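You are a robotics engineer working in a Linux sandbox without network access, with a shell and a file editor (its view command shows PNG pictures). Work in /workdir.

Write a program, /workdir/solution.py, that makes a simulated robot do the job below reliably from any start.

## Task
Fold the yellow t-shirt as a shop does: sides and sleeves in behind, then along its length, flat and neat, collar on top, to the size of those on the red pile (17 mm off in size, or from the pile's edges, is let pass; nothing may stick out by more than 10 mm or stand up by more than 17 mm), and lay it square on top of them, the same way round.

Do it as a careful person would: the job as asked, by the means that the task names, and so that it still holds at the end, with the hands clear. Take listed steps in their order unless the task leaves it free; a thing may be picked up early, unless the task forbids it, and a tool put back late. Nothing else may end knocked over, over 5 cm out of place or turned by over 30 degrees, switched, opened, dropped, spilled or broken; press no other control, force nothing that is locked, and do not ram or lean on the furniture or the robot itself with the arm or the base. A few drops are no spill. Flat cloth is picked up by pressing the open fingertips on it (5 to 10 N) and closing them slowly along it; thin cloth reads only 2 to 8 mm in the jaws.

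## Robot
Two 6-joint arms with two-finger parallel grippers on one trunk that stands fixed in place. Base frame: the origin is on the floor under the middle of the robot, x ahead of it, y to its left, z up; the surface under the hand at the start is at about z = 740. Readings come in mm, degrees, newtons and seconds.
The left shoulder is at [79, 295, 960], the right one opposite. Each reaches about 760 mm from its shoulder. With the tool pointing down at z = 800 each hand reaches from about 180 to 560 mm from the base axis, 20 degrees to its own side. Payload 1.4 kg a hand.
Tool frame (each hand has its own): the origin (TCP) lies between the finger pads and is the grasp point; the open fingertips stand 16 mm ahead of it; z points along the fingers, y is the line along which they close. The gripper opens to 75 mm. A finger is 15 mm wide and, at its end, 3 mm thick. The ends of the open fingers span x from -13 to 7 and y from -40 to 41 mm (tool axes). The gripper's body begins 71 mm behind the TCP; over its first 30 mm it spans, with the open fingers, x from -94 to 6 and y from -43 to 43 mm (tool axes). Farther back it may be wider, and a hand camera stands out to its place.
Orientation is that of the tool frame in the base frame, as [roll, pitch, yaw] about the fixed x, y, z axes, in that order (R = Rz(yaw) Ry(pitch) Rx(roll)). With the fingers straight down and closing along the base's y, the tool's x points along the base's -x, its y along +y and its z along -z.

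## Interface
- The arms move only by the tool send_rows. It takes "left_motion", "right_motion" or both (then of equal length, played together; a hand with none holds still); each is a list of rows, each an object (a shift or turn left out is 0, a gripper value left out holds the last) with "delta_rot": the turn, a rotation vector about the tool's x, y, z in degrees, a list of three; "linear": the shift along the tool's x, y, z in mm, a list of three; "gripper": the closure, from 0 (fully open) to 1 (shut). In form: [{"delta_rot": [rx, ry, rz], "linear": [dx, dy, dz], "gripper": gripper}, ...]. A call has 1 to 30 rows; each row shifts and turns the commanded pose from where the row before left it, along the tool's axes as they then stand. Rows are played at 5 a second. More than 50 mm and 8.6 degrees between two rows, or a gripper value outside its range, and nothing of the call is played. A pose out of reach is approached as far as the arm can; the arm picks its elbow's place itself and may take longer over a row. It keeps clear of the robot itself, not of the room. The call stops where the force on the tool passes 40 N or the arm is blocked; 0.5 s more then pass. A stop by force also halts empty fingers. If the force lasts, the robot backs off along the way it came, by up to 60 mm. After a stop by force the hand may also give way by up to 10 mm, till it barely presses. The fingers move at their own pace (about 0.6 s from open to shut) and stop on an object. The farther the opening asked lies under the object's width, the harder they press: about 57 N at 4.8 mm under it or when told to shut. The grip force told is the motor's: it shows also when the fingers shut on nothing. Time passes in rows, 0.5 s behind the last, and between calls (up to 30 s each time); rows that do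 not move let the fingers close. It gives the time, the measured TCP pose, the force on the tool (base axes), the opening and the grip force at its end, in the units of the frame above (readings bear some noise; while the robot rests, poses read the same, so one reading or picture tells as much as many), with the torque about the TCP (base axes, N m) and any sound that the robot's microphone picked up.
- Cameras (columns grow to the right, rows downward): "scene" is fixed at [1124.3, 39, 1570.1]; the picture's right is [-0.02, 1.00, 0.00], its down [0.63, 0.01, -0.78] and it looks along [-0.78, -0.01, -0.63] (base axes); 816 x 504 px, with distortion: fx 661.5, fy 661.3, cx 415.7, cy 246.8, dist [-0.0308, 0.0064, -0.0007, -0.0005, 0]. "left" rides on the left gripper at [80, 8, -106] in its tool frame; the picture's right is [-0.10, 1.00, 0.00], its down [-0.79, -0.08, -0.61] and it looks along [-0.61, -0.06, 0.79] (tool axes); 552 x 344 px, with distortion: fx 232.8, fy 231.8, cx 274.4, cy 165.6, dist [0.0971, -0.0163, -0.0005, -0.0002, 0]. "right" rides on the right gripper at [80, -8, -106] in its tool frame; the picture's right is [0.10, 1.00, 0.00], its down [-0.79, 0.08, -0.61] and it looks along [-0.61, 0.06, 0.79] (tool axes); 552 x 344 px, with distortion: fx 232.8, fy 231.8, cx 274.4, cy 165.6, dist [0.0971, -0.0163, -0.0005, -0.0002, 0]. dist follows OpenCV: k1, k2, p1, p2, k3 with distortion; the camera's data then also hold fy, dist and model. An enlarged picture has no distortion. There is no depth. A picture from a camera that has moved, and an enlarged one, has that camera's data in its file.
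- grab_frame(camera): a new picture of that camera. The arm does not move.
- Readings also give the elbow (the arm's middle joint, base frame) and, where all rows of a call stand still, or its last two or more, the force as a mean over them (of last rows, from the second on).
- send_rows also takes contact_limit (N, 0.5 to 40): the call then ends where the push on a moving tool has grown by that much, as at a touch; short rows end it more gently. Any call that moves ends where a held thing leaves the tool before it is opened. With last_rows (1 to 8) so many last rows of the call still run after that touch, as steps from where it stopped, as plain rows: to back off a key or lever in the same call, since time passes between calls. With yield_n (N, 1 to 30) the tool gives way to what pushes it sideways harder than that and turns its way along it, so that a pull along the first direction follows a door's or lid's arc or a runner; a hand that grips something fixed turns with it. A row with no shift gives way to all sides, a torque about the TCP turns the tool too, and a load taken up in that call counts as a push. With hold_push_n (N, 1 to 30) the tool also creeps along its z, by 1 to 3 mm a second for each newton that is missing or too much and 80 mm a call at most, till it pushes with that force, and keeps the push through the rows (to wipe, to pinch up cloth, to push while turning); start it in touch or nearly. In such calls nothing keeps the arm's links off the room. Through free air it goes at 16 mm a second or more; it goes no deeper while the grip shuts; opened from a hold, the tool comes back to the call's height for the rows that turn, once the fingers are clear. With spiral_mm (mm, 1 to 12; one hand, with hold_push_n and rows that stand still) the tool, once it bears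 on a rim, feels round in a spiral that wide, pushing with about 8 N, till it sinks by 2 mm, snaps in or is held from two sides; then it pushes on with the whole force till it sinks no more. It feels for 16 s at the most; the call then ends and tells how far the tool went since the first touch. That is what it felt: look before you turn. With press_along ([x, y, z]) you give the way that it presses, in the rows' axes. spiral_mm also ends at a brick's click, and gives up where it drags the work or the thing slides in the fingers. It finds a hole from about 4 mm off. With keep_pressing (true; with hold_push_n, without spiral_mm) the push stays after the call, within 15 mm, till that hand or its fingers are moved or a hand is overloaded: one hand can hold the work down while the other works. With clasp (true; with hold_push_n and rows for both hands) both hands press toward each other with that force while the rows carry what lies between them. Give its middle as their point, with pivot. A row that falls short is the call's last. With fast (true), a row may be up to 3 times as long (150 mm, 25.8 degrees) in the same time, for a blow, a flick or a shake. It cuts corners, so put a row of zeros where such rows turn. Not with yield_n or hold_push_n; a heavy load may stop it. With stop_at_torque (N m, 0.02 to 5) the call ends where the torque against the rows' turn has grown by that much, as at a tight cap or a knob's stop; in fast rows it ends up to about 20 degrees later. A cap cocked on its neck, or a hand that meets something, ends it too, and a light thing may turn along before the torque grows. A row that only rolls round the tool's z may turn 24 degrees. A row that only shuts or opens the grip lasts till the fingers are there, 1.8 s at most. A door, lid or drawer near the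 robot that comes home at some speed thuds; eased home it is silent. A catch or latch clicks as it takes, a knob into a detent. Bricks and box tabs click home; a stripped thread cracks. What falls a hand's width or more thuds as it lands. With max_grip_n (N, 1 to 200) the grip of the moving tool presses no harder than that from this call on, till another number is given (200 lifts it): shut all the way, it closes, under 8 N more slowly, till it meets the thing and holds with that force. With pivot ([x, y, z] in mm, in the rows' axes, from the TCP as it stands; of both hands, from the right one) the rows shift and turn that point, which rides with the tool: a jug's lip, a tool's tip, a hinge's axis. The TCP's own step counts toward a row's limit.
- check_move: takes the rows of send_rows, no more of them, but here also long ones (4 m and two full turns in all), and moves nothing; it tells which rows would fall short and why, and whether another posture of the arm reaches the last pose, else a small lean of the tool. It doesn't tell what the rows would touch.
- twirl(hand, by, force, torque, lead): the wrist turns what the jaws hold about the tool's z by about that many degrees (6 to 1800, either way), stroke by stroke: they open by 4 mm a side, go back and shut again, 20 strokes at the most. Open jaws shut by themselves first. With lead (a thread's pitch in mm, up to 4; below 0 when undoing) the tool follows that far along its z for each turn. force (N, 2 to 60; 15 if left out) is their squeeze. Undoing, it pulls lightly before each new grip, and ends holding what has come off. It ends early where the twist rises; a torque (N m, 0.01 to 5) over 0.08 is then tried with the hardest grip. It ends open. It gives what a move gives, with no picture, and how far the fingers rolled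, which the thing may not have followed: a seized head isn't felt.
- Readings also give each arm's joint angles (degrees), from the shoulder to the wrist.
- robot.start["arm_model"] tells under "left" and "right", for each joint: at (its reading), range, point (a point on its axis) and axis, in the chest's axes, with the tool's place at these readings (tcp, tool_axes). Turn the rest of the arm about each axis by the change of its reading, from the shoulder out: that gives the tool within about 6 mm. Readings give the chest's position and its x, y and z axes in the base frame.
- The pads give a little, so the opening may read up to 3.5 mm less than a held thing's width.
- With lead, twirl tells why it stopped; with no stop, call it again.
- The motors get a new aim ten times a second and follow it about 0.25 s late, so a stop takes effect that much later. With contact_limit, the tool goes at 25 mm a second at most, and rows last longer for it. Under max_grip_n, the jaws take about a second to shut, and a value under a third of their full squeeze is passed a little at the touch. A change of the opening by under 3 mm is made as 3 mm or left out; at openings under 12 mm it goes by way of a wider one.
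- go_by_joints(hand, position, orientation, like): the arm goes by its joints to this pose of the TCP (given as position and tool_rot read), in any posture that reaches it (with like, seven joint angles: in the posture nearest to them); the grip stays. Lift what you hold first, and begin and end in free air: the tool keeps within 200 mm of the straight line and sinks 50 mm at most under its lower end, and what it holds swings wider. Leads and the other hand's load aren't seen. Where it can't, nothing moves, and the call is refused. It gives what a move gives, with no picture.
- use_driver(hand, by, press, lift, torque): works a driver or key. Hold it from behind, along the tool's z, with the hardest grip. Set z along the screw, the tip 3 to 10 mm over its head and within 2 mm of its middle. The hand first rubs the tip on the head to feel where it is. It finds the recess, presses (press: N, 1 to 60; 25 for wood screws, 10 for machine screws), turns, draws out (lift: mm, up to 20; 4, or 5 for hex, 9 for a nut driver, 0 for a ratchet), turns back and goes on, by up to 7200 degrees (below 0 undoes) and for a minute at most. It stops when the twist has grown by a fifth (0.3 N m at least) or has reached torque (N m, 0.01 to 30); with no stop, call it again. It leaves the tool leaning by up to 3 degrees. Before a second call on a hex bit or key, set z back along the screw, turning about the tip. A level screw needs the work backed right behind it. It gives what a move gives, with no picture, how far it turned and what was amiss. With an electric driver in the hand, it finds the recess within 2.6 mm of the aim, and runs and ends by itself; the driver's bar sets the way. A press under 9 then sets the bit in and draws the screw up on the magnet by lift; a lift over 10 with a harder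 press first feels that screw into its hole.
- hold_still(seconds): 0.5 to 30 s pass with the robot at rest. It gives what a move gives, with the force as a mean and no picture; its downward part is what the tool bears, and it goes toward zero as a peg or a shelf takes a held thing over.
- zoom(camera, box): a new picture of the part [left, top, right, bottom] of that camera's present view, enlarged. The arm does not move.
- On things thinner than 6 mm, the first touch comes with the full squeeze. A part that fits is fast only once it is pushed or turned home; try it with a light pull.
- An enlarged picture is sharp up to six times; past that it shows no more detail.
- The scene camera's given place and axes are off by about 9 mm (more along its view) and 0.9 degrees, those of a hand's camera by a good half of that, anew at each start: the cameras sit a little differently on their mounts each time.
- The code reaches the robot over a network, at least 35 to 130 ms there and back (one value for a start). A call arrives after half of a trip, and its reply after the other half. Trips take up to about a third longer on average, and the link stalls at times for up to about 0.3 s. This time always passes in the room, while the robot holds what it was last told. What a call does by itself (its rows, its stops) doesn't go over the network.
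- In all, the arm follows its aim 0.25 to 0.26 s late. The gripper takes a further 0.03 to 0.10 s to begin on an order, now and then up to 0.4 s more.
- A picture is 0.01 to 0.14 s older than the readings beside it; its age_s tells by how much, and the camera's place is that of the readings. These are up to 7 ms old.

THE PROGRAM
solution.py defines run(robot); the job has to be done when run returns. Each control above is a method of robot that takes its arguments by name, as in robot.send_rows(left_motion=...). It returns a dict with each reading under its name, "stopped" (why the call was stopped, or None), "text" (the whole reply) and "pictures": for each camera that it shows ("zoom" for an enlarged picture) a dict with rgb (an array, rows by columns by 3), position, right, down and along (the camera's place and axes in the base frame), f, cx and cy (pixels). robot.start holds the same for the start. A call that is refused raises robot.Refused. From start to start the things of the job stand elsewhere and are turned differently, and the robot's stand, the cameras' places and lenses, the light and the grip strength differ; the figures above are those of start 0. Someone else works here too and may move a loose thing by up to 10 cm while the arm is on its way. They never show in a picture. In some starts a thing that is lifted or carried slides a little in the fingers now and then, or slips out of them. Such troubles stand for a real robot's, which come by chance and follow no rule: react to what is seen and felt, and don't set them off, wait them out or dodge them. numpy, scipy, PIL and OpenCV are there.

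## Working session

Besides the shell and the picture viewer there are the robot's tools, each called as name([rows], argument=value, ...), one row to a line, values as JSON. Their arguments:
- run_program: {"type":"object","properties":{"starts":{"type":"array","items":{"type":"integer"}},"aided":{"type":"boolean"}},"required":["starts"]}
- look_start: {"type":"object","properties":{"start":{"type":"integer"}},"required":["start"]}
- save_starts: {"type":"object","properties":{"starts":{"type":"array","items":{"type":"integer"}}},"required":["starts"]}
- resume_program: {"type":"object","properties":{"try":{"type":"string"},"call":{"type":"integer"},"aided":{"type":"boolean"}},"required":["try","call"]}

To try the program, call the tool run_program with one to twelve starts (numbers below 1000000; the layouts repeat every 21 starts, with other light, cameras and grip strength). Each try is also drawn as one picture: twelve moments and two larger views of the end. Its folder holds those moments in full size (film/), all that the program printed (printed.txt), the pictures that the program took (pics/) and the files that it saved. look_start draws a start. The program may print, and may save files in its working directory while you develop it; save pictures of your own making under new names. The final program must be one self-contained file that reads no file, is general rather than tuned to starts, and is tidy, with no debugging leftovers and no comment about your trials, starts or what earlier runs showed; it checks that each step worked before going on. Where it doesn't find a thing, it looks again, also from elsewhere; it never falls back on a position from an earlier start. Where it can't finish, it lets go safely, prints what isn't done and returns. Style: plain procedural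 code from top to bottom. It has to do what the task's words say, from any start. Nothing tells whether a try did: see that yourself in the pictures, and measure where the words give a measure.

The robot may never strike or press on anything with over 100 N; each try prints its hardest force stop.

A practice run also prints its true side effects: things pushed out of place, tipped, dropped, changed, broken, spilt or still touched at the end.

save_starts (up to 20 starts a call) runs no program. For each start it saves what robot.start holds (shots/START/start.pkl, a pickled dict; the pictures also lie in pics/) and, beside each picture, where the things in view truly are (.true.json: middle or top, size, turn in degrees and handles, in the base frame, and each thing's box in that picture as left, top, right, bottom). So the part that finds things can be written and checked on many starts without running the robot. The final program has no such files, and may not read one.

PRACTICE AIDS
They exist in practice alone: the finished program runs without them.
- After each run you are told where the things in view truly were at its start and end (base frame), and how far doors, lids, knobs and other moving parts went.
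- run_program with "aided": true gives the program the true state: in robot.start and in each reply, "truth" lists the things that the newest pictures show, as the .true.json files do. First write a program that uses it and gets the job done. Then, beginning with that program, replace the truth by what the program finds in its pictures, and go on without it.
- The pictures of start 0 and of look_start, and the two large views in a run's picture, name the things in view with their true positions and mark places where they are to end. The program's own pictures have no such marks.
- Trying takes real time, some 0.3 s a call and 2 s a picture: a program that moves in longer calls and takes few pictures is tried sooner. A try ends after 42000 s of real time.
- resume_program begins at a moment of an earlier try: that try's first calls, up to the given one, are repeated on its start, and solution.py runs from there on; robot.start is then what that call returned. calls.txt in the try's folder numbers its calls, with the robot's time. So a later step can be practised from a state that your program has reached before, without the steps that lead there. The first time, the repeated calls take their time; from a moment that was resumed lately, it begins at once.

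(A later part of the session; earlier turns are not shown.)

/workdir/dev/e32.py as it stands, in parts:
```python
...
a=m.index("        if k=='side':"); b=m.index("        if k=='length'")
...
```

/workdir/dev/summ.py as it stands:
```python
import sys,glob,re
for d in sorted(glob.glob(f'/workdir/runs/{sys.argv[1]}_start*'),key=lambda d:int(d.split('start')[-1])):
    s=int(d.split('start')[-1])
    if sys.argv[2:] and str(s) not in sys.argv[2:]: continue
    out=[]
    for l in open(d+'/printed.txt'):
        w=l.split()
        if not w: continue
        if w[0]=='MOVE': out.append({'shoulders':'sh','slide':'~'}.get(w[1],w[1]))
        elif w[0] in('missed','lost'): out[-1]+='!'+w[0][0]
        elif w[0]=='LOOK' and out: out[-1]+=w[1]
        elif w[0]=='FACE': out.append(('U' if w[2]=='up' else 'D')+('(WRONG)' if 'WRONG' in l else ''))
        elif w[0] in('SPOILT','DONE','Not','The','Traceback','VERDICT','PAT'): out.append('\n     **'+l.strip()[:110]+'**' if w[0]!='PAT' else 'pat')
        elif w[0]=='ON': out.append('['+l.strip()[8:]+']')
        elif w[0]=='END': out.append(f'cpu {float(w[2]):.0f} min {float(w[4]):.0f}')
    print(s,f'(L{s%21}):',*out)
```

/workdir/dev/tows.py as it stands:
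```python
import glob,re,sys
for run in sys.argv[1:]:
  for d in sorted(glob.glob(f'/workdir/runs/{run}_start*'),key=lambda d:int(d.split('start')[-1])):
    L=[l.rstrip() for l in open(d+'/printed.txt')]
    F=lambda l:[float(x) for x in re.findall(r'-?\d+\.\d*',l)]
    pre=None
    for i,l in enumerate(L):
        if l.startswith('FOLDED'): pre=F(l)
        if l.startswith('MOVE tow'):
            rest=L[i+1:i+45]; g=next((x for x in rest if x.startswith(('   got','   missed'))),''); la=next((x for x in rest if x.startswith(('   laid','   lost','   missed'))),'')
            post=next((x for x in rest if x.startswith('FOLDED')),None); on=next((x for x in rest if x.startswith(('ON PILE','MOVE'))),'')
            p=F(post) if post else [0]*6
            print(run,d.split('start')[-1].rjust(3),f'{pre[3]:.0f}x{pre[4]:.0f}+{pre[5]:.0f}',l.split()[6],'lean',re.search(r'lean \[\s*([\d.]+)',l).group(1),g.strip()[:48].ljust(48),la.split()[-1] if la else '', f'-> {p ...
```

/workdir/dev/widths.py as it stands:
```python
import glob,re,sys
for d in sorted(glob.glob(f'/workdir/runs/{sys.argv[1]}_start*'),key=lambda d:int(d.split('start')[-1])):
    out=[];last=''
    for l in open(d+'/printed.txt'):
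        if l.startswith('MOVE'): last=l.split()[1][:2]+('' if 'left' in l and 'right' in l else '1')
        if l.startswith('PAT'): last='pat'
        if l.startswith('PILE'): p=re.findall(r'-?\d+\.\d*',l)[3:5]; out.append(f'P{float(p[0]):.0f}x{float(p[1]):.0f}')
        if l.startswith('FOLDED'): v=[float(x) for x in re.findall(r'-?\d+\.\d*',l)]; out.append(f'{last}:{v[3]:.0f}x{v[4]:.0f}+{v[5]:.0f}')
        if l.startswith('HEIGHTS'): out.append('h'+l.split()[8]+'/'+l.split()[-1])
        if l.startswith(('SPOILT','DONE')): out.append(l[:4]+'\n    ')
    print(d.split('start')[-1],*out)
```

```bash
cd /workdir/dev && python3 summ.py 034 126 129 142 143 145 161 2>&1 | cut -c200-900 | grep -v '^$'; wc -l parts/*; python3 widths.py 034; python3 tows.py 034
```

```text
] off 9.3] pat pat pat pat pat pat#336 [[1.  1.5] turn 4.2 size [226.  186.6] off 10.0] pat pat pat#352 [[-0.8  3.4] turn 5.7 size [227.9 186.8] off 15.3] nudge#365 [[  4.3 -12.4] turn 3.2 size [225.5 188.4] off 18.9] nudge#377 [[ 1.9 -3. ] turn 3.6 size [222.  191.1] off 10.2] pat pat#390 [[-0.3  2.1] turn 3.0 size [222.1 196.2] off 8.0] U 
f 17.6] nudge#321 [[-0.8  6.9] turn 9.8 size [227.  180.9] off 27.5] nudge#333 [[-3.5 -3.6] turn -3.7 size [229.4 196.6] off 11.2] nudge#345 [[-11.5   0.7] turn -1.0 size [227.  194.9] off 13.2] pat pat pat pat pat pat pat pat#376 [[-12.6  -1.1] turn -2.0 size [227.7 198.4] off 16.1] pat#386 [[-11.9  -1.4] turn -2.0 size [229.1 199. ] off 15.4] U 
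06 U ~#423 U sh#437 U ~#454 U ~#468 U sh#483 U ~#500 U hem ~#525 D sh#543 ~#557 hem ~#585 D ~#602 D ~#616 side#636 ~#650 side#669 length#688 ~#699 ~#710 tow#723 [[-7.7  3. ] turn 6.7 size [222.4 183.3] off 19.1] nudge#736 
 [223.3 190.8] off 21.4] nudge#653 [[-1.7  1.7] turn -0.8 size [220.5 189.2] off 3.2] pat pat pat pat pat pat pat pat#684 [[-5.1  1.3] turn -1.5 size [226.1 192.6] off 7.7] pat pat pat#700 [[-5.9  1.1] turn -1.7 size [228.2 191.2] off 8.8] U 
tow#581 [[ 1.2 -3.9] turn -1.5 size [238.2 204.8] off 7.1] nudge#593 
428 D ~#448 D hem ~#476 U sh ~#498 D hem ~#529 U sh ~#551 D ~#571 D ~#585 side#605 side#621 side#638 side#658 length#678 ~#689 tow#702 
   117 parts/p0_head.py
   215 parts/p1_arm.py
   398 parts/p2_sight.py
   237 parts/p2z_shape.py
   472 parts/p3_hands.py
   381 parts/p4_spread.py
   251 parts/p5_fold.py
   202 parts/p6_pile.py
    31 parts/p7_run.py
  2304 total
126 P226x187 si:429x166+5 sl:422x166+7 P225x188 le:227x179+9 sl1:220x176+12 sl1:221x177+10 to1:222x178+9 to1:223x182+16 h40.0/40.0 pat:226x187+13 h36.0/34.0 pat:228x187+14 nu1:226x188+22 nu1:222x191+17 h36.0/37.0 pat:222x196+10 h34.0/35.0 SPOI
    
129 P225x185 si:428x172+6 sl:432x172+3 P226x184 le:227x177+3 sl1:230x175+3 to1:229x186+8 nu1:227x181+15 nu1:229x197+12 nu1:227x195+12 h36.0/35.0 pat:228x198+12 h38.0/31.0 pat:229x199+11 h32.0/31.0 SPOI
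    
137 P226x187 si:433x167+4 sl:425x172+5 P226x187 le:249x177+2 sl1:254x176+3 to1:243x184+7 nu1:238x187+6 h50.0/51.0 pat:244x184+8 h46.0/46.0 pat:242x188+8 h40.0/42.0 DONE
    
139 P223x187 si1:432x173+8 sl:434x175+6 P224x190 le:245x182+5 sl1:251x175+9 to1:199x250+18 SPOI
     si:430x176+3 sl:431x176+4 P223x194 le:219x176+5
140 P226x185 SPOI
     SPOI
    
142 P226x185 si:426x173+5 P226x187 le1:217x176+8 sl1:223x175+6 sl1:230x178+6 to1:222x183+11
143 P226x186 si:434x158+10 P226x188 le1:220x160+2 SPOI
     SPOI
     SPOI
     si1:425x169+13 P226x190 le1:219x184+9 sl1:228x182+9 to1:223x191+6 nu1:220x189+7 h52.0/51.0 pat:226x193+9 h46.0/42.0 pat:228x191+9 h38.0/41.0 SPOI
    
145 P227x188 si:429x171+4 sl1:402x172+22 le:251x182+19 P227x187 le:269x188+14 SPOI
     si1:426x176+7 P226x187 le:213x194+5 sl1:245x189+4 to1:238x205+9
146 P222x187 SPOI
     si:418x158+9 sl:431x160+7 le:427x160+7 P222x186 le:229x168+2 sl1:225x169+5 to1:225x178+15 nu1:224x184+4 h34.0/42.0 pat:226x184+6 h28.0/35.0 DONE
    
160 P222x184 si:437x154+4 sl1:434x155+5 le:190x156+25 P223x189 le:212x159+4 SPOI
     si:438x166+3 sl1:433x170+10 P224x193 le:225x172+2 sl1:227x171+4 SPOI
    
161 P225x186 si1:432x177+8 P225x186 le1:196x193+8 sl1:197x191+7 to1:199x212+9 SPOI
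    
163 P224x184 SPOI
     SPOI
     si1:408x179+24 P225x184
034 126 221x177+10 right lean 37. missed right [-5.1 -3.   4.7] w54.1 stopped in r one -> 222x178+9 
034 126 222x178+9 right lean 37.7 got right [-0.5 -3.6 -2.8] w4.5                  w4.5 -> 223x182+16 [1.8 0.9] turn 4.2 size [222.7 1
034 129 230x175+3 right lean 16.3 got right [-1.   2.4  1. ] w8.2                  w4.3 -> 229x186+8 [-5.8  2.1] turn 6.8 size [229. 
034 137 254x176+3 right lean 41.7 got right [-8.6 -3.9 -2. ] w6.9                  w6.4 -> 243x184+7 [7.  1.5] turn -2.9 size [242.9 
034 139 251x175+9 right lean 16.3 got right [ 5.8 -0.9  3.9] w6.1                  w5.8 -> 199x250+18 
034 142 230x178+6 left lean 16.3 got left [-14.4   8.2   4. ] w8.4                w7.7 -> 222x183+11 [-7.7  3. ] turn 6.7 size [222.4
034 143 228x182+9 left lean 37. got left [-10.1   2.1  -1.4] w8.3                w7.9 -> 223x191+6 [ 2.6 -6.3] turn 7.3 size [223.3
034 145 245x189+4 right lean 16.3 got right [-2.1 -1.3  1.6] w8.6                  w4.0 -> 238x205+9 [ 1.2 -3.9] turn -1.5 size [238.
034 146 225x169+5 right lean 23.7 got right [-2.2  2.2  0.7] w8.1                  w4.8 -> 225x178+15 [-3.1 -0.6] turn 7.5 size [225.4
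034 161 197x191+7 left lean 16.3 got left [-7.6  6.5  2.3] w8.4                   w7.8 -> 199x212+9 
```

```bash
cd /workdir/dev && ./py show8.py 034 2>&1 | tail -5
```

```text
(no output)
```

View /workdir/view/a.png

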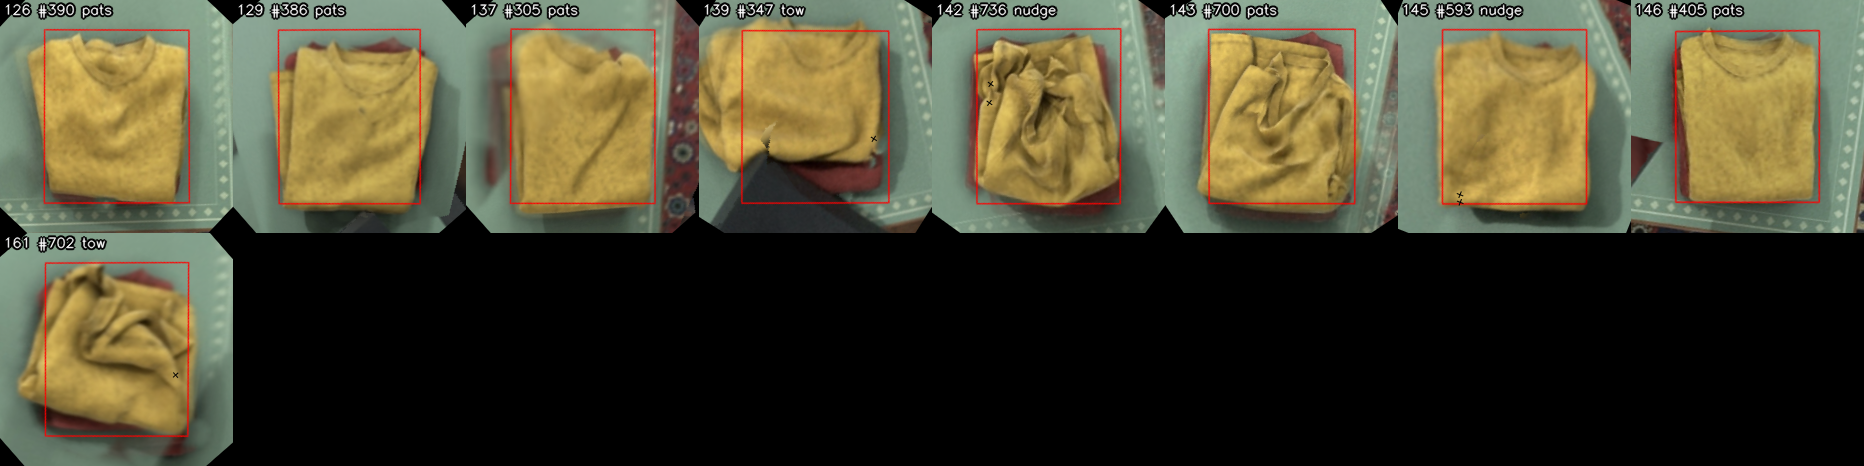

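```bash
cd /workdir/dev && cat parts/p6_pile.py parts/p7_run.py
```

```text
# ---------------------------------------------------------------- onto the pile

HIGHEST = PILE_HEIGHT / 2 + 17                           # above the pile, for any part of the pack
BITE = 9.0                                               # a pinch so near the pack's edge takes all its layers
ALL_LAYERS = 4.4                                         # the least opening at which the jaws hold them all
# Places on the pack's rim by which it can be nudged, in halves of its size.
NUDGE_GRIPS = np.array([[-1, y] for y in (-0.75, -0.4, 0, 0.4, 0.75)] + [[x, y] for x in (-0.5, -0.1, 0.35) for y in (-1, 1)])


def find_pack(bot, pose, level):
    """Look at the folded shirt, which should lie on a level near a pose; gives it with its pose and its size."""
    seen = find_shirt(bot, to_table(pose, corners_of(bot.pile.size + 40)), level + 12 - bot.table_z)
    pack = whole_thickness(bot, seen, 1, level)
    pose, size = measure_folded(pack, pose[2])
    dev_folded(bot, pack, pose, size)  #DEV
    if (size - bot.pile.size > [28, 15 if level == bot.table_z else 20]).any() or (size - bot.pile.size < [-45, -22]).any():
        raise Spoilt("the shirt is not folded to the pile's size")
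    return pack, pose, size


def tow_grips(bot, poses):
    """Where packs at these poses have to be pinched, in their own frame, so that they follow straight to the pile."""
    ahead, aside = from_table(bot.pile.pose, poses[:, :2]).T
    return np.c_[-5 - 60 * ahead / np.maximum(np.abs(aside), 1), -np.sign(aside) * (bot.pile.size[1] / 2 - BITE)]


def tow_cost(bot, poses):
    """Roughly how hard it is to draw packs at these poses onto the pile. They should lie beside it, a little ahead."""
    grips = tow_grips(bot, poses)
    starts, ends = moved(poses, grips[:, :1], grips[:, 1:])[:, :2], to_table(bot.pile.pose, grips)
    reach = np.min([ease(pinching_room(bot, hand, starts, poses[:, 2] + 90) + 15, 735 - length(ends - bot.arms[hand].root[:2]))
                    for hand in HANDS], 0)
    gap = np.abs(from_table(bot.pile.pose, poses[:, :2])[:, 1]) - bot.pile.size[1]
    return reach + ((grips[:, 0] + 40) / 20) ** 2 + ((gap - 55) / 50) ** 2 + (wrap(poses[:, 2] - bot.pile.pose[2]) / 5) ** 2


def plan_tow(bot, pose, grip, dip):
    """The move by which a hand draws the pack up onto the pile, with the pinched side lifted clear of the pile's edge.

    The outer finger dips to the table to get under the lowest layer. The pack creeps after the hand, which is allowed for.
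    Where the robot's platform juts out over the pile, the pack is kept low enough to pass under it.
    """
    start, end = to_table(pose, grip), to_table(bot.pile.pose, grip - [0, 7 * np.sign(grip[1])])
    total = max(length(end - start), 170)
    gone = np.r_[0, 0, np.linspace(15, total - 50, 6), total - np.array([31, 19, 7, 0])]
    heights = np.r_[-PILE_HEIGHT, -17, np.interp(gone[2:-4], [15, 55, 110, total - 50], [12, 42, 72, 85]), 81, 64, 42, 14]
    if off_platform(to_table(bot.pile.pose, corners_of(bot.pile.size))).min() < 10:
        heights = np.minimum(heights, PLATFORM[0, 2] - bot.pile.top - 6)
    track = at_height(start + np.outer(gone / total, end - start), bot.pile.top + heights)
    turns = wrap(bot.pile.pose[2] - pose[2]) * gone / total
    move = easiest(plan_move(bot, {hand: track}, {hand: pose[2] + 90 * np.sign(grip[1])}, turns, (12, 8), dip=dip) for hand in HANDS)
    move.kind, move.force, move.follows, move.trim, move.grip = "tow", 9.0, np.eye(2), onto_marks, grip
    move.strain += 0.7 * tow_cost(bot, pose[None])[0]
    return move


def tow_onto_pile(bot, pose):
    """Bring the pack, which lies near this pose, beside the pile and then onto it; gives where on it it was pinched."""
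    find_pile(bot)
    misses = 0
    for _ in range(8):
        pack, pose, size = find_pack(bot, pose, bot.table_z)
        pose = moved(pose, max(bot.pile.size[0] - size[0], 0) / 2)       # a collar that is turned up falls back on the way

        def plan_at(at):
            grip = grips_near(pack, pose, tow_grips(bot, at[None]) * [1, 1.3], BITE + 4 + 6 * misses)[0]
            move = plan_tow(bot, at, grip, 13 + 2 * misses)
            move.opening, move.thinnest = min(54 + 10 * misses, FULL_OPENING), ALL_LAYERS - 0.3 * misses
            return move

        move, goal = try_move(bot, pack, pose, (0, lambda poses: tow_cost(bot, poses), plan_at))
        if move:
            return move.grip
        misses, pose = misses + (move is False), goal
        if misses > 3:
            break
    raise Spoilt("the folded shirt is not on the pile")


def plan_nudge(bot, pack, pose, size, slack, failed):
    """The short pull at its rim, away from the grips that failed, that brings the pack most nearly square on the pile; None if none helps.

    Drawn at a grip, the pack turns as a trailer does, once the slack is taken up.
    """
    corners = corners_of(size)
    wanted = from_table(pose, to_table(bot.pile.pose, corners)) - corners
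    pulls = np.mgrid[-70:71:2, -70:71:2].reshape(2, -1).T.astype(float)
    options = []
    for grip, place in zip(grips_near(pack, pose, size / 2 * NUDGE_GRIPS, BITE), NUDGE_GRIPS):
        turns = (grip[0] * pulls[:, 1] - grip[1] * pulls[:, 0]) / (85 ** 2 + length(grip) ** 2)
        left = wanted - pulls[:, None] - turns[:, None, None] * ((corners - grip)[:, ::-1] * [-1, 1])
        errors = np.sqrt((left ** 2).sum(-1).mean(1)) + 1000 * (unit(pulls) @ unit(grip) < 0.2)
        options.append((errors.min(), grip, pulls[errors.argmin()], 0 if place[0] == -1 else 90))
    useful = (0.93 if off_corners(bot, pose, size) > 15 else 0.8) * np.sqrt((wanted ** 2).sum(1).mean())
    for error, grip, pull, across in sorted(options, key=lambda option: option[0]):
        start, end = to_table(pose, [grip, grip + pull + slack * unit(pull)])
        if error < useful and off_pile(bot, start) < -8 and off_platform(start) > 30 and all(length(grip - other) > 25 for other in failed):
            move = plan_draw(bot, [start], [end], bot.pile.top, pose[2] + across, wrap(bot.pile.pose[2] - pose[2]))
            move.kind, move.opening, move.trim, move.grip = "nudge", 46.0, onto_marks, grip
            dev_say("nudge", grip, pull, "left %.1f" % error, "strain %.1f" % move.strain)  #DEV
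            if move.strain < 2 * EASY:
                return move


def heights_of(bot, pack, pose):
    """Points of the pack on the pile with their heights above it: where the pattern of the cloth agrees between the views."""
    def blur(layers, width):
        return ndimage.gaussian_filter(layers, (0, width, width)[-layers.ndim:])

    grid = to_table(pose, np.moveaxis(np.mgrid[-130:131:2, -110:111:2], 0, -1))
    places = np.array([view.told[0] for view in pack.views])
    views = [view for i, view in enumerate(pack.views) if (length(places[:i] - places[i]) > 60).all()]
    lights = [np.log(view.rgb[..., :2].mean(-1, dtype=np.float32) + 4) for view in views]
    levels, agreement = np.arange(0, 71, 2.0), []
    for z in levels:
        points = at_height(grid, bot.pile.top + z).astype(np.float32)
        seen = np.array([seen_at(bot, view, view.masks, points)[..., 1] > 127 for view in views], np.float32)
        light = seen * [seen_at(bot, view, light, points) for view, light in zip(views, lights)]
        pattern = seen * (blur(light, 0.7) / (blur(seen, 0.7) + 1e-6) - blur(light, 3) / (blur(seen, 3) + 1e-6))
        pattern /= np.sqrt(blur(pattern ** 2, 5) + 1e-5)
        agreement.append(blur(pattern.sum(0) ** 2 - (pattern ** 2).sum(0), 5) / (blur(seen.sum(0) ** 2 - seen.sum(0), 5) + 0.5))
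    heights = levels[np.argmax(agreement, 0)]
    rival = np.max(agreement, 0, where=np.abs(levels[:, None, None] - heights) > 15, initial=0)
    sure = (np.max(agreement, 0) > np.maximum(rival + 0.12, 0.4)) & (map_value(pack.distance, grid) < -8)
    patches, _ = ndimage.label(sure & (ndimage.morphological_gradient(heights, 3) < 9))
    kept = (patches > 0) & (np.bincount(patches.ravel())[patches] > 400) & ~np.isin(patches, patches[heights > levels[-1] - 9])
    return at_height(grid[kept], heights[kept])


def pat(bot, place):
    """Press the half-open fingertips on the pack near a place, with both well inside its rim."""
    x, y = from_table(bot.pile.pose, place)
    jaws = 90 if bot.pile.size[0] / 2 - abs(x) < bot.pile.size[1] / 2 - abs(y) else 0
    inside = bot.pile.size / 2 - 20 - 15 * heading(jaws)
    tip = at_height(to_table(bot.pile.pose, np.clip([x, y], -inside, inside)), bot.pile.top + 4)
    options = []
    for hand, arm in bot.arms.items():
        tools = stance_tools(arm, tip, STANCES)
        q = joints_for(arm, tip + [0, 0, 1] * (np.abs(tools[:, 2, :2]) @ [7, 20])[:, None], tools)
        cost = (strain(bot, hand, q, arm_balls(bot.arms[OTHER[hand]], PARKED)) + 3 * (1 + tools[:, 2, 2]) + 12 * tools[:, 2, 1] ** 2
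                + (wrap(bearing(tools[..., 1]) - bot.pile.pose[2] - jaws, 180) / 25) ** 2)
        options.append((cost.min(), hand, q[cost.argmin()]))
    cost, hand, q = min(options, key=lambda option: option[0])
    ways = cost < 3 * EASY and come_down(bot, {hand: [q]}, (45, 12), 40)
    dev_say("PAT", from_table(bot.pile.pose, place), hand, "cost %.1f" % cost, "lean %.0f" % np.degrees(np.arccos(-tip_pose(bot.arms[hand], q)[1][2, 2])))  #DEV
    if ways:
        play(bot, {hand: ways[hand] + [q] + [pushing(bot.arms[hand], q, [0, 0, -force]) for force in (3, 6, 6)]}, speed=200)
        regain_aim(bot)
        play(bot, backed_off(bot, {hand: joints_now(bot, hand)}, (1, 40, 110)), speed=np.array([200, 200, 400]))


def places_to_pat(points, pinched):
    """The highest few of these points of the pack, where they stand up, and those of the pinched places that aren't near them."""
    points, places = points[points[:, 2] > HIGHEST - 6], []
    while len(points) and len(places) < 3:
        top = points[points[:, 2] >= points[:, 2].max() - 2, :2]
        places.append(top[length(top - top.mean(0)).argmin()])
        points = points[length(points[:, :2] - places[-1]) > 50]
    for place in pinched:
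        if all(length(place - other) > 35 for other in places):
            places.append(place)
    return places


def off_corners(bot, pose, size):
    """How far the corners of a pack lie from those of the pile, at the most along or across it."""
    return np.abs(from_table(bot.pile.pose, to_table(pose, corners_of(size))) - corners_of(bot.pile.size)).max()


def faults_of(bot, pack, pose, size, points):
    """By how much the pack on the pile, of whose top these points are known, goes beyond each limit; below 0 within it."""
    corners = from_table(bot.pile.pose, to_table(pose, corners_of(size)))  #DEV
    red = np.all([colour_map(bot, pack.views, 2, z) for z in (bot.table_z + 5, bot.pile.top)], 0) & (pack.distance > 22)
    collar = shows_front(bot, pack, moved(pose, size[0] / 2 - 4), bot.pile.top + 15, True)
    dev_verdict(bot, pack, pose, size, points, corners, red)  #DEV
    return {"it is not of the pile's size": np.abs(size - bot.pile.size - [6, 2]).max() - 14,
            "it is not square on the pile": max(off_corners(bot, pose, size) - 17, red.sum() / 50 - 8),
            "cloth sticks out": 1.5 * (off_box(from_table(pose, pack.outline), -size / 2, size / 2).max() - 10),
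            "cloth stands up": np.sort(np.r_[np.zeros(20), points[:, 2]])[-20] - HIGHEST - 3,
            "the collar is not on top": -np.inf if collar else np.inf}


def tidy_on_pile(bot, grip):
    """Nudge the pack till it lies square on the pile, and pat it flat, also along the side of this grip; gives its faults as they then are."""
    pinched, failed, nudges, pats = [grip, np.r_[40, grip[1]], *mirrored([bot.pile.size[0] / 2 - 15, 64])], [], 0, 0
    while True:
        pack, pose, size = find_pack(bot, bot.pile.pose, bot.pile.top)
        off = np.abs(from_table(bot.pile.pose, to_table(pose, corners_of(size))) - corners_of(size)).max()
        dev_say("ON PILE", from_table(bot.pile.pose, pose[:2]), "turn %.1f" % wrap(pose[2] - bot.pile.pose[2]), "size", size, "off %.1f" % off)  #DEV
        move = off > 7 and off_corners(bot, pose, size) > 13 and nudges < 6 and plan_nudge(bot, pack, pose, size, 6 + 2 * nudges, failed)
        if move:
            failed += [] if carry_out(bot, move) else [move.grip]
            pinched, nudges = [move.grip] + pinched, nudges + 1
            continue
        points = heights_of(bot, pack, pose)
        dev_heights(bot, pose, points)  #DEV
        places = places_to_pat(points if pats < 2 else points[:0], [to_table(pose, grip) for grip in pinched])
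        if not places:
            return faults_of(bot, pack, pose, size, points)
        for place in places:
            pat(bot, place)
        pinched, pats = [], pats + 1
# ---------------------------------------------------------------- the job

def do_job(bot):
    """Spread, fold and stack the shirt, afresh while it doesn't come out well and there is time; gives what is amiss at the end.

    The more time there is left, the farther within the limits the work has to be.
    """
    survey(bot)
    find_pile(bot)
    for rounds in range(1, MOST_ROUNDS + 1):
        try:
            pack = fold(bot, *spread(bot))
            faults = tidy_on_pile(bot, tow_onto_pile(bot, pack))
        except Spoilt as reason:
            faults = {str(reason): np.inf}
        rounds_left = min(MOST_ROUNDS - rounds, time_left(bot) / max(ROUND, (time.time() - bot.began) / rounds))
        dev_spoilt(bot, faults, rounds_left)  #DEV
        if rounds_left < 0.8 or max(faults.values()) <= max(1 - 0.6 * rounds_left, -2):
            return [fault for fault, excess in faults.items() if excess > 0]


def run(robot):
    bot = wake(robot)
    try:
        faults = do_job(bot)
    except (GiveUp, robot.Refused) as reason:
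        faults = [str(reason)]
        if any(holding(bot, hand) for hand in HANDS):
            let_go(bot, {hand: [] for hand in HANDS})
    print("Not done: " + "; ".join(faults) if faults else "The shirt is folded and lies on the pile.")
    travel(bot, dict.fromkeys(HANDS, PARKED), FULL_OPENING)
```

```bash
cd /workdir/dev && cat parts/p5_fold.py && ./py show3.py 034 140 142 143 161 163 cols=8 2>&1 | tail -3
```

```text
# ---------------------------------------------------------------- folding

SIDE_GRIPS = np.array([[-140.0, 190], [-420, 145]])       # about where a sleeve and the hem are pinched
SIDE_SLACK = np.array([48.0, 32])                        # so much of the flap goes into its bend, there
LONGEST_TRIM = 60.0                                      # so far a flap may be drawn on beyond its planned end
COLLAR_GRIPS = mirrored([SHIRT_LENGTH / 2 - 17, 64])     # from the middle of the strip
SPREADING = 13.0                                         # by so much the folded shirt widens as it settles
ONE_HANDED = 6.0                                         # the handicap of a fold by one hand


def arc(start, end, level, drop):
    """The way of a hand that turns a flap over without pulling at the cloth that lies; it ends this far above the level."""
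    share = np.linspace(0, 1, 9)
    heights = drop * share + (10 + 0.3 * length(end - start)) * np.sin(np.pi * share)
    return at_height(start + (end - start) * (1 - np.cos(np.pi * share[:, None])) / 2, level + heights)


def plan_pull(bot, pose, grips, ends, drop, combs):
    """The move that pinches at one or two grips and turns the cloth over in an arc to these ends, all in the frame of a pose.

    Each of `combs` tells how far the opened fingers go on and up, to lay the flap's edge flat.
    """
    starts, ends = to_table(pose, grips), to_table(pose, ends)
    way = unit((ends - starts).mean(0))
    tracks = [arc(start, end, bot.table_z, drop) for start, end in zip(starts, ends)]
    move = easiest(plan_move(bot, dict(zip(hands, tracks)), dict.fromkeys(hands, bearing(way)), np.zeros(len(tracks[0])), (30, 25),
                             {hand: np.r_[on * way, up] for hand, (on, up) in zip(hands, combs)}) for hands in (HANDS, HANDS[::-1]))
    move.follows = np.eye(2) - 2 * np.outer(way, way)
    return move


def pull_cost(bot, poses, grips, ends):
    """Roughly how hard that move is at each of many poses."""
    way = unit(np.mean(ends - grips, 0))
    costs = []
    for hands in (HANDS, HANDS[::-1]):
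        places = dict(zip(hands, np.moveaxis(placed(poses, ends + 20 * way), 1, 0)))
        costs.append(pinching_cost(bot, hands, poses, grips, bearing(way))
                     + ease(pair_room(bot, places) + 30, *(laying_room(bot, hand, places[hand]) for hand in places)))
    return np.min(costs, 0)


def side_cost(bot, poses, side, part=slice(None)):
    ends = SIDE_GRIPS * [1, -1] + np.outer(bot.pile.size[1] + SIDE_SLACK - 15, [0, 1])
    return pull_cost(bot, poses, SIDE_GRIPS[part] * [1, side], ends[part] * [1, side])


def one_handed_side_cost(bot, poses, side):
    return side_cost(bot, poses, side, [0]) + side_cost(bot, poses, side, [1])


def collar_grips(strip, pose, inset):
    """Places just inside the strip's end beside the two corners of its collar, in its frame; so little of the end is left free to curl."""
    rim = from_table(pose, strip.outline)
    corners = np.array([rim[np.argmax(rim[:, 0] + 0.15 * side * rim[:, 1] - 1000 * (side * rim[:, 1] < 10))] for side in (1, -1)])
    corners[:, 1] = corners[:, 1].mean() + np.maximum(np.ptp(corners[:, 1]) / 2, 69) * np.array([1, -1])
    return grips_near(strip, pose, corners - [inset, 0], inset)


def collar_ends(bot, grips):
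    """Where grips at the shoulders of the strip, given from its middle, go when it is folded along its length."""
    return grips * [-1, 1] + [SHIRT_LENGTH - 2 * (bot.pile.size[0] - 1), 0]


def pack_after(bot, strips):
    """The poses of the pack that strips with their middles at these poses give."""
    return moved(strips, SHIRT_LENGTH / 2 - 1.5 * bot.pile.size[0] - 12, 0, 180)


def pack_price(bot, packs):
    """What it adds to the work that the pack lies at these poses; it can be slid, and turned a little, at a price."""
    aside = from_table(bot.pile.pose, packs[:, :2])[:, 1]
    sliding = 1.5 + np.abs(wrap(packs[:, 2] - bot.pile.pose[2])) / 45 + np.clip(210 - np.abs(aside), 0, 90) / 30
    return ease(lying_room(bot, placed(packs, np.vstack([corners_of(bot.pile.size), [0, 0]])))) + np.minimum(0.4 * tow_cost(bot, packs), sliding)


def length_cost(bot, strips, grips=COLLAR_GRIPS):
    """Roughly how hard it is to fold strips at these poses along their length and to bring the pack to the pile."""
    return pull_cost(bot, strips, grips, collar_ends(bot, grips)) + pack_price(bot, pack_after(bot, strips))


def strip_price(bot, poses):
    """What it adds to the work that the shirt lies at these poses when its sides are in; it can be slid, at a price."""
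    return np.minimum(0.3 * length_cost(bot, moved(poses, -SHIRT_LENGTH / 2)), 2 + np.abs(wrap(poses[:, 2] - bot.pile.pose[2] - 180)) / 120)


def folding_cost(bot, poses):
    """How hard it is to fold a shirt that lies flat at these poses: by two hands, or where it lies by one."""
    sides = [side_cost(bot, poses, side) for side in (1, -1)]
    alone = sum(one_handed_side_cost(bot, poses, side) for side in (1, -1))
    return np.minimum(np.minimum(*sides) + 0.6 * np.minimum(np.maximum(*sides), 4), ONE_HANDED + 0.5 * alone) + strip_price(bot, poses)


def through_neck(shirt, pose):
    """The pose of a flat shirt, turned about the middle of the hem so that its axis runs through the middle of the neck."""
    neck = from_table(pose, find_neck(shirt)[1][:2])
    swing = np.degrees(neck[1] / SHIRT_LENGTH) if length(neck) < 28 else 0
    return moved(moved(pose, -SHIRT_LENGTH, 0, swing), SHIRT_LENGTH)


def folded_edge(bot, shirt, pose, side):
    """The straight edge on one side of a shirt, as the pose of its point beside the collar."""
    x, y = from_table(pose, shirt.outline).T
    on_edge = (side * y > 20) & (x > 25 - SHIRT_LENGTH) & (x < -45)
    if on_edge.sum() > 40:
        slope, offset = np.polyfit(x[on_edge], y[on_edge], 1)
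        dev_say("edge", side, "at collar %.0f hem %.0f" % (side * offset, side * (offset - 430 * slope)), "rough %.1f" % np.abs(y[on_edge] - slope * x[on_edge] - offset).max())  #DEV
        if np.std(y[on_edge] - slope * x[on_edge]) < 8 and abs(slope) < 0.1 and abs(side * (offset - 100 * slope) - (bot.pile.size[1] - SPREADING) / 2) < 25:
            return moved(pose, 0, offset, np.degrees(np.arctan(slope)))
    raise Spoilt("a side is not folded in straight")


def edge_beyond(bot, views, line, side, stretch=(-SHIRT_LENGTH, 0)):
    """By some views, how far a stretch of an edge that faces to one side lies beyond a line: its course at the hem and at the collar."""
    grid = np.moveaxis(np.mgrid[max(stretch[0], 15 - SHIRT_LENGTH):min(stretch[1], -40):8, -45:75], 0, -1)
    places = at_height(to_table(line, grid * [1, side]), bot.table_z + 7).astype(np.float32)
    points = []
    for view in views:
        bare, yellow, _ = np.moveaxis(seen_at(bot, view, view.masks, places) > 127, -1, 0)
        points.append(grid[:, :-14][yellow[:, :-14] & ~yellow[:, 1:-13] & bare[:, 6:-8] & bare[:, 14:]])
    x, y = np.vstack(points).T
    dev_edge(bot, side, x, y)  #DEV
    if len(x) < 8:
        return None
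    return least_squares(lambda ends: np.r_[(np.interp(x, [-SHIRT_LENGTH, 0], ends) - y) / 5, np.diff(ends) / 15],
                         [np.median(y)] * 2, loss="cauchy").x


def onto_line(bot, marks, line, side, other_edge):
    """The shifts of the hands, still holding a side's flap, that roll its fold onto a line; one hand minds only the part beside it."""
    views = [snap(bot, hand) for hand in marks]
    along = from_table(line, np.array(list(marks.values()))[:, :2])[:, 0]
    beyond = edge_beyond(bot, views, line, side, (along.min() - 90, along.max() + 90))
    inward = np.r_[heading(line[2] - 90 * side), 0]
    if beyond is None:
        return {hand: mark + 24 * inward - tip_now(bot, hand) for hand, mark in marks.items()}
    opposite = None if other_edge is None else edge_beyond(bot, views, other_edge, -side)
    dev_say("   beyond", beyond, "opposite", opposite)  #DEV
    beyond = beyond + (0 if opposite is None else np.clip(opposite.mean(), -20, 20))
    pulled = np.array([(tip_now(bot, hand) - mark) @ inward for hand, mark in marks.items()])
    pulls = np.clip(2 * np.interp(along, [-SHIRT_LENGTH, 0], beyond), -20, np.minimum(LONGEST_TRIM - pulled, 40))
    return {hand: pull * inward for hand, pull in zip(marks, pulls)}


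def find_unfolded(bot, pose, folded_side):
    """Look at a shirt that should lie flat near a pose, but for one folded side (0 for none)."""
    shirt = find_shirt(bot, to_table(pose, SHIRT_CORNERS), 5)
    pose = flat_pose(bot, shirt, pose, RIM_Y * folded_side < 55, 13)
    if pose is None:
        raise Spoilt("the shirt no longer lies flat")
    return shirt, pose


def side_way(bot, grips, ends, opening, trim, outlook):
    """The two functions that try_move takes, for turning a side over at these grips; `outlook` prices what comes after it."""
    def plan_at(pose):
        move = plan_pull(bot, pose, grips, ends, 22, [(25, 8 if x > -300 else -3) for x, _ in grips])
        move.kind, move.opening, move.trim = "side", opening, trim
        return move

    return lambda poses: pull_cost(bot, poses, grips, ends) + outlook(poses), plan_at


def side_grips(shirt, pose, side, line, misses):
    """Where to pinch a side's sleeve and hem, and where these go when it is folded on a line; in the shirt's frame."""
    grips = grips_near(shirt, pose, np.array([sleeve_tip(shirt, pose, side), HEM_CORNER * [1, side]]), 13 + 3 * misses)
    x, y = from_table(line, to_table(pose, grips)).T
    return grips, from_table(pose, to_table(line, np.c_[x, side * np.minimum(SIDE_SLACK, 0.6 * side * y) - y]))


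def fold_rest(bot, pose, side, line, trim):
    """Turn over the hem's corner of a side whose sleeve is in, unless it has come along."""
    for misses in range(3):
        grips, ends = side_grips(find_shirt(bot, to_table(pose, SHIRT_CORNERS), 5), pose, side, line, misses)
        dev_say("rest", grips, ends)  #DEV
        if side * (grips - ends)[1, 1] < 8:
            return
        move = side_way(bot, grips[1:], ends[1:], 26 + 5 * misses, trim, None)[1](pose)
        if move.strain < 5 * EASY and carry_out(bot, move):
            return
    raise Spoilt("a side is not folded in")


def fold_side(bot, shirt, pose, side, folded_side):
    """Fold one side in with its sleeve, by both hands at once or else bit by bit; gives the pose at which the shirt then lies."""
    def next_by_both(poses):
        return strip_price(bot, poses) if folded_side else 0.4 * np.minimum(side_cost(bot, poses, -side), 4)

    def next_by_one(poses):
        later = strip_price(bot, poses) + (0 if folded_side else np.minimum(0.3 * one_handed_side_cost(bot, poses, -side), 3))
        return side_cost(bot, poses, side, [1]) + later

    def trim(bot, marks):
        return onto_line(bot, marks, line, side, other_edge)

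    misses, width = 0, bot.pile.size[1] - SPREADING
    for _ in range(8):
        other_edge = folded_edge(bot, shirt, pose, folded_side) if folded_side else None
        line = moved(other_edge, 0, side * width, side * 0.7) if folded_side else moved(through_neck(shirt, pose), 0, side * width / 2)
        grips, ends = side_grips(shirt, pose, side, line, misses)
        dev_line(line, side)  #DEV
        move, pose = try_move(bot, shirt, pose, (4 * misses, *side_way(bot, grips, ends, 26 + 5 * misses, trim, next_by_both)),
                              (ONE_HANDED, *side_way(bot, grips[:1], ends[:1], 26 + 5 * misses, trim, next_by_one)))
        if move:
            if len(move.paths) == 1:
                fold_rest(bot, pose, side, line, trim)
            return pose
        misses += move is False
        shirt, pose = find_unfolded(bot, pose, folded_side)
    raise Spoilt("a side is not folded in")


def length_way(bot, grips, opening):
    """The two functions that try_move takes, for folding the strip along its length by these grips."""
    def plan_at(pose):
        move = plan_pull(bot, pose, grips, collar_ends(bot, grips), 28, [(28, -6)] * 2)
        move.kind, move.opening, move.trim = "length", opening, onto_marks
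        move.strain += 0.5 * pack_price(bot, pack_after(bot, pose[None]))[0]
        return move

    return lambda poses: length_cost(bot, poses, grips), plan_at


def fold_length(bot, pose):
    """Fold the collar end of the long strip, whose middle is near this pose, over its hem; gives the pose of the pack."""
    misses, wanted = 0, np.array([SHIRT_LENGTH, bot.pile.size[1] - SPREADING])
    for _ in range(8):
        strip = find_shirt(bot, to_table(pose, corners_of(wanted + 40)), 7)
        pose, size = measure_folded(strip, pose[2])
        dev_folded(bot, strip, pose, size)  #DEV
        if misses and size[0] < bot.pile.size[0] + 50:                   # the collar was dropped, but over the hem
            return moved(pose, 0, 0, 180)
        if (np.abs(size - wanted) > [45, 18]).any():
            raise Spoilt("the sides are not folded in to the pile's width")
        corners = collar_grips(strip, pose, 10 + 4 * misses)
        neck = grips_near(strip, pose, corners.mean(0)[None], 10 + 4 * misses)
        move, pose = try_move(bot, strip, pose, (0, *length_way(bot, corners, 32 + 4 * misses)),
                              (4 * ONE_HANDED, *length_way(bot, neck, 32 + 4 * misses)))
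        if move:
            return pack_after(bot, pose)
        misses += move is False
    raise Spoilt("the shirt is not folded along its length")


def fold(bot, shirt, pose):
    """Fold a shirt that lies flat and face down; gives the pose of the pack, which has the collar on top."""
    first = min((1, -1), key=lambda side: side_cost(bot, pose[None], side)[0])
    pose = fold_side(bot, shirt, pose, first, 0)
    shirt, pose = find_unfolded(bot, pose, first)
    pose = fold_side(bot, shirt, pose, -first, first)
    return fold_length(bot, moved(pose, -SHIRT_LENGTH / 2))
```

View /workdir/view/a.png

```text
read_image /workdir/view/a.png failed: ret.returncode=1, ret.stderr=b'convert: the picture is 2136x7743 pixels; each side may be at most 4096\n'
```

```bash
cd /workdir/dev && ./py show3.py 034 142 143 161 cols=10 2>&1 | tail -3; ./py - <<'E'
from PIL import Image
im=Image.open('/workdir/view/a.png'); print(im.size)
s=min(1,2000/im.size[0],2400/im.size[1]); im.resize((int(im.size[0]*s),int(im.size[1]*s)),Image.LANCZOS).save('/workdir/view/a.png')
E
```

```text
(2670, 4539)
```

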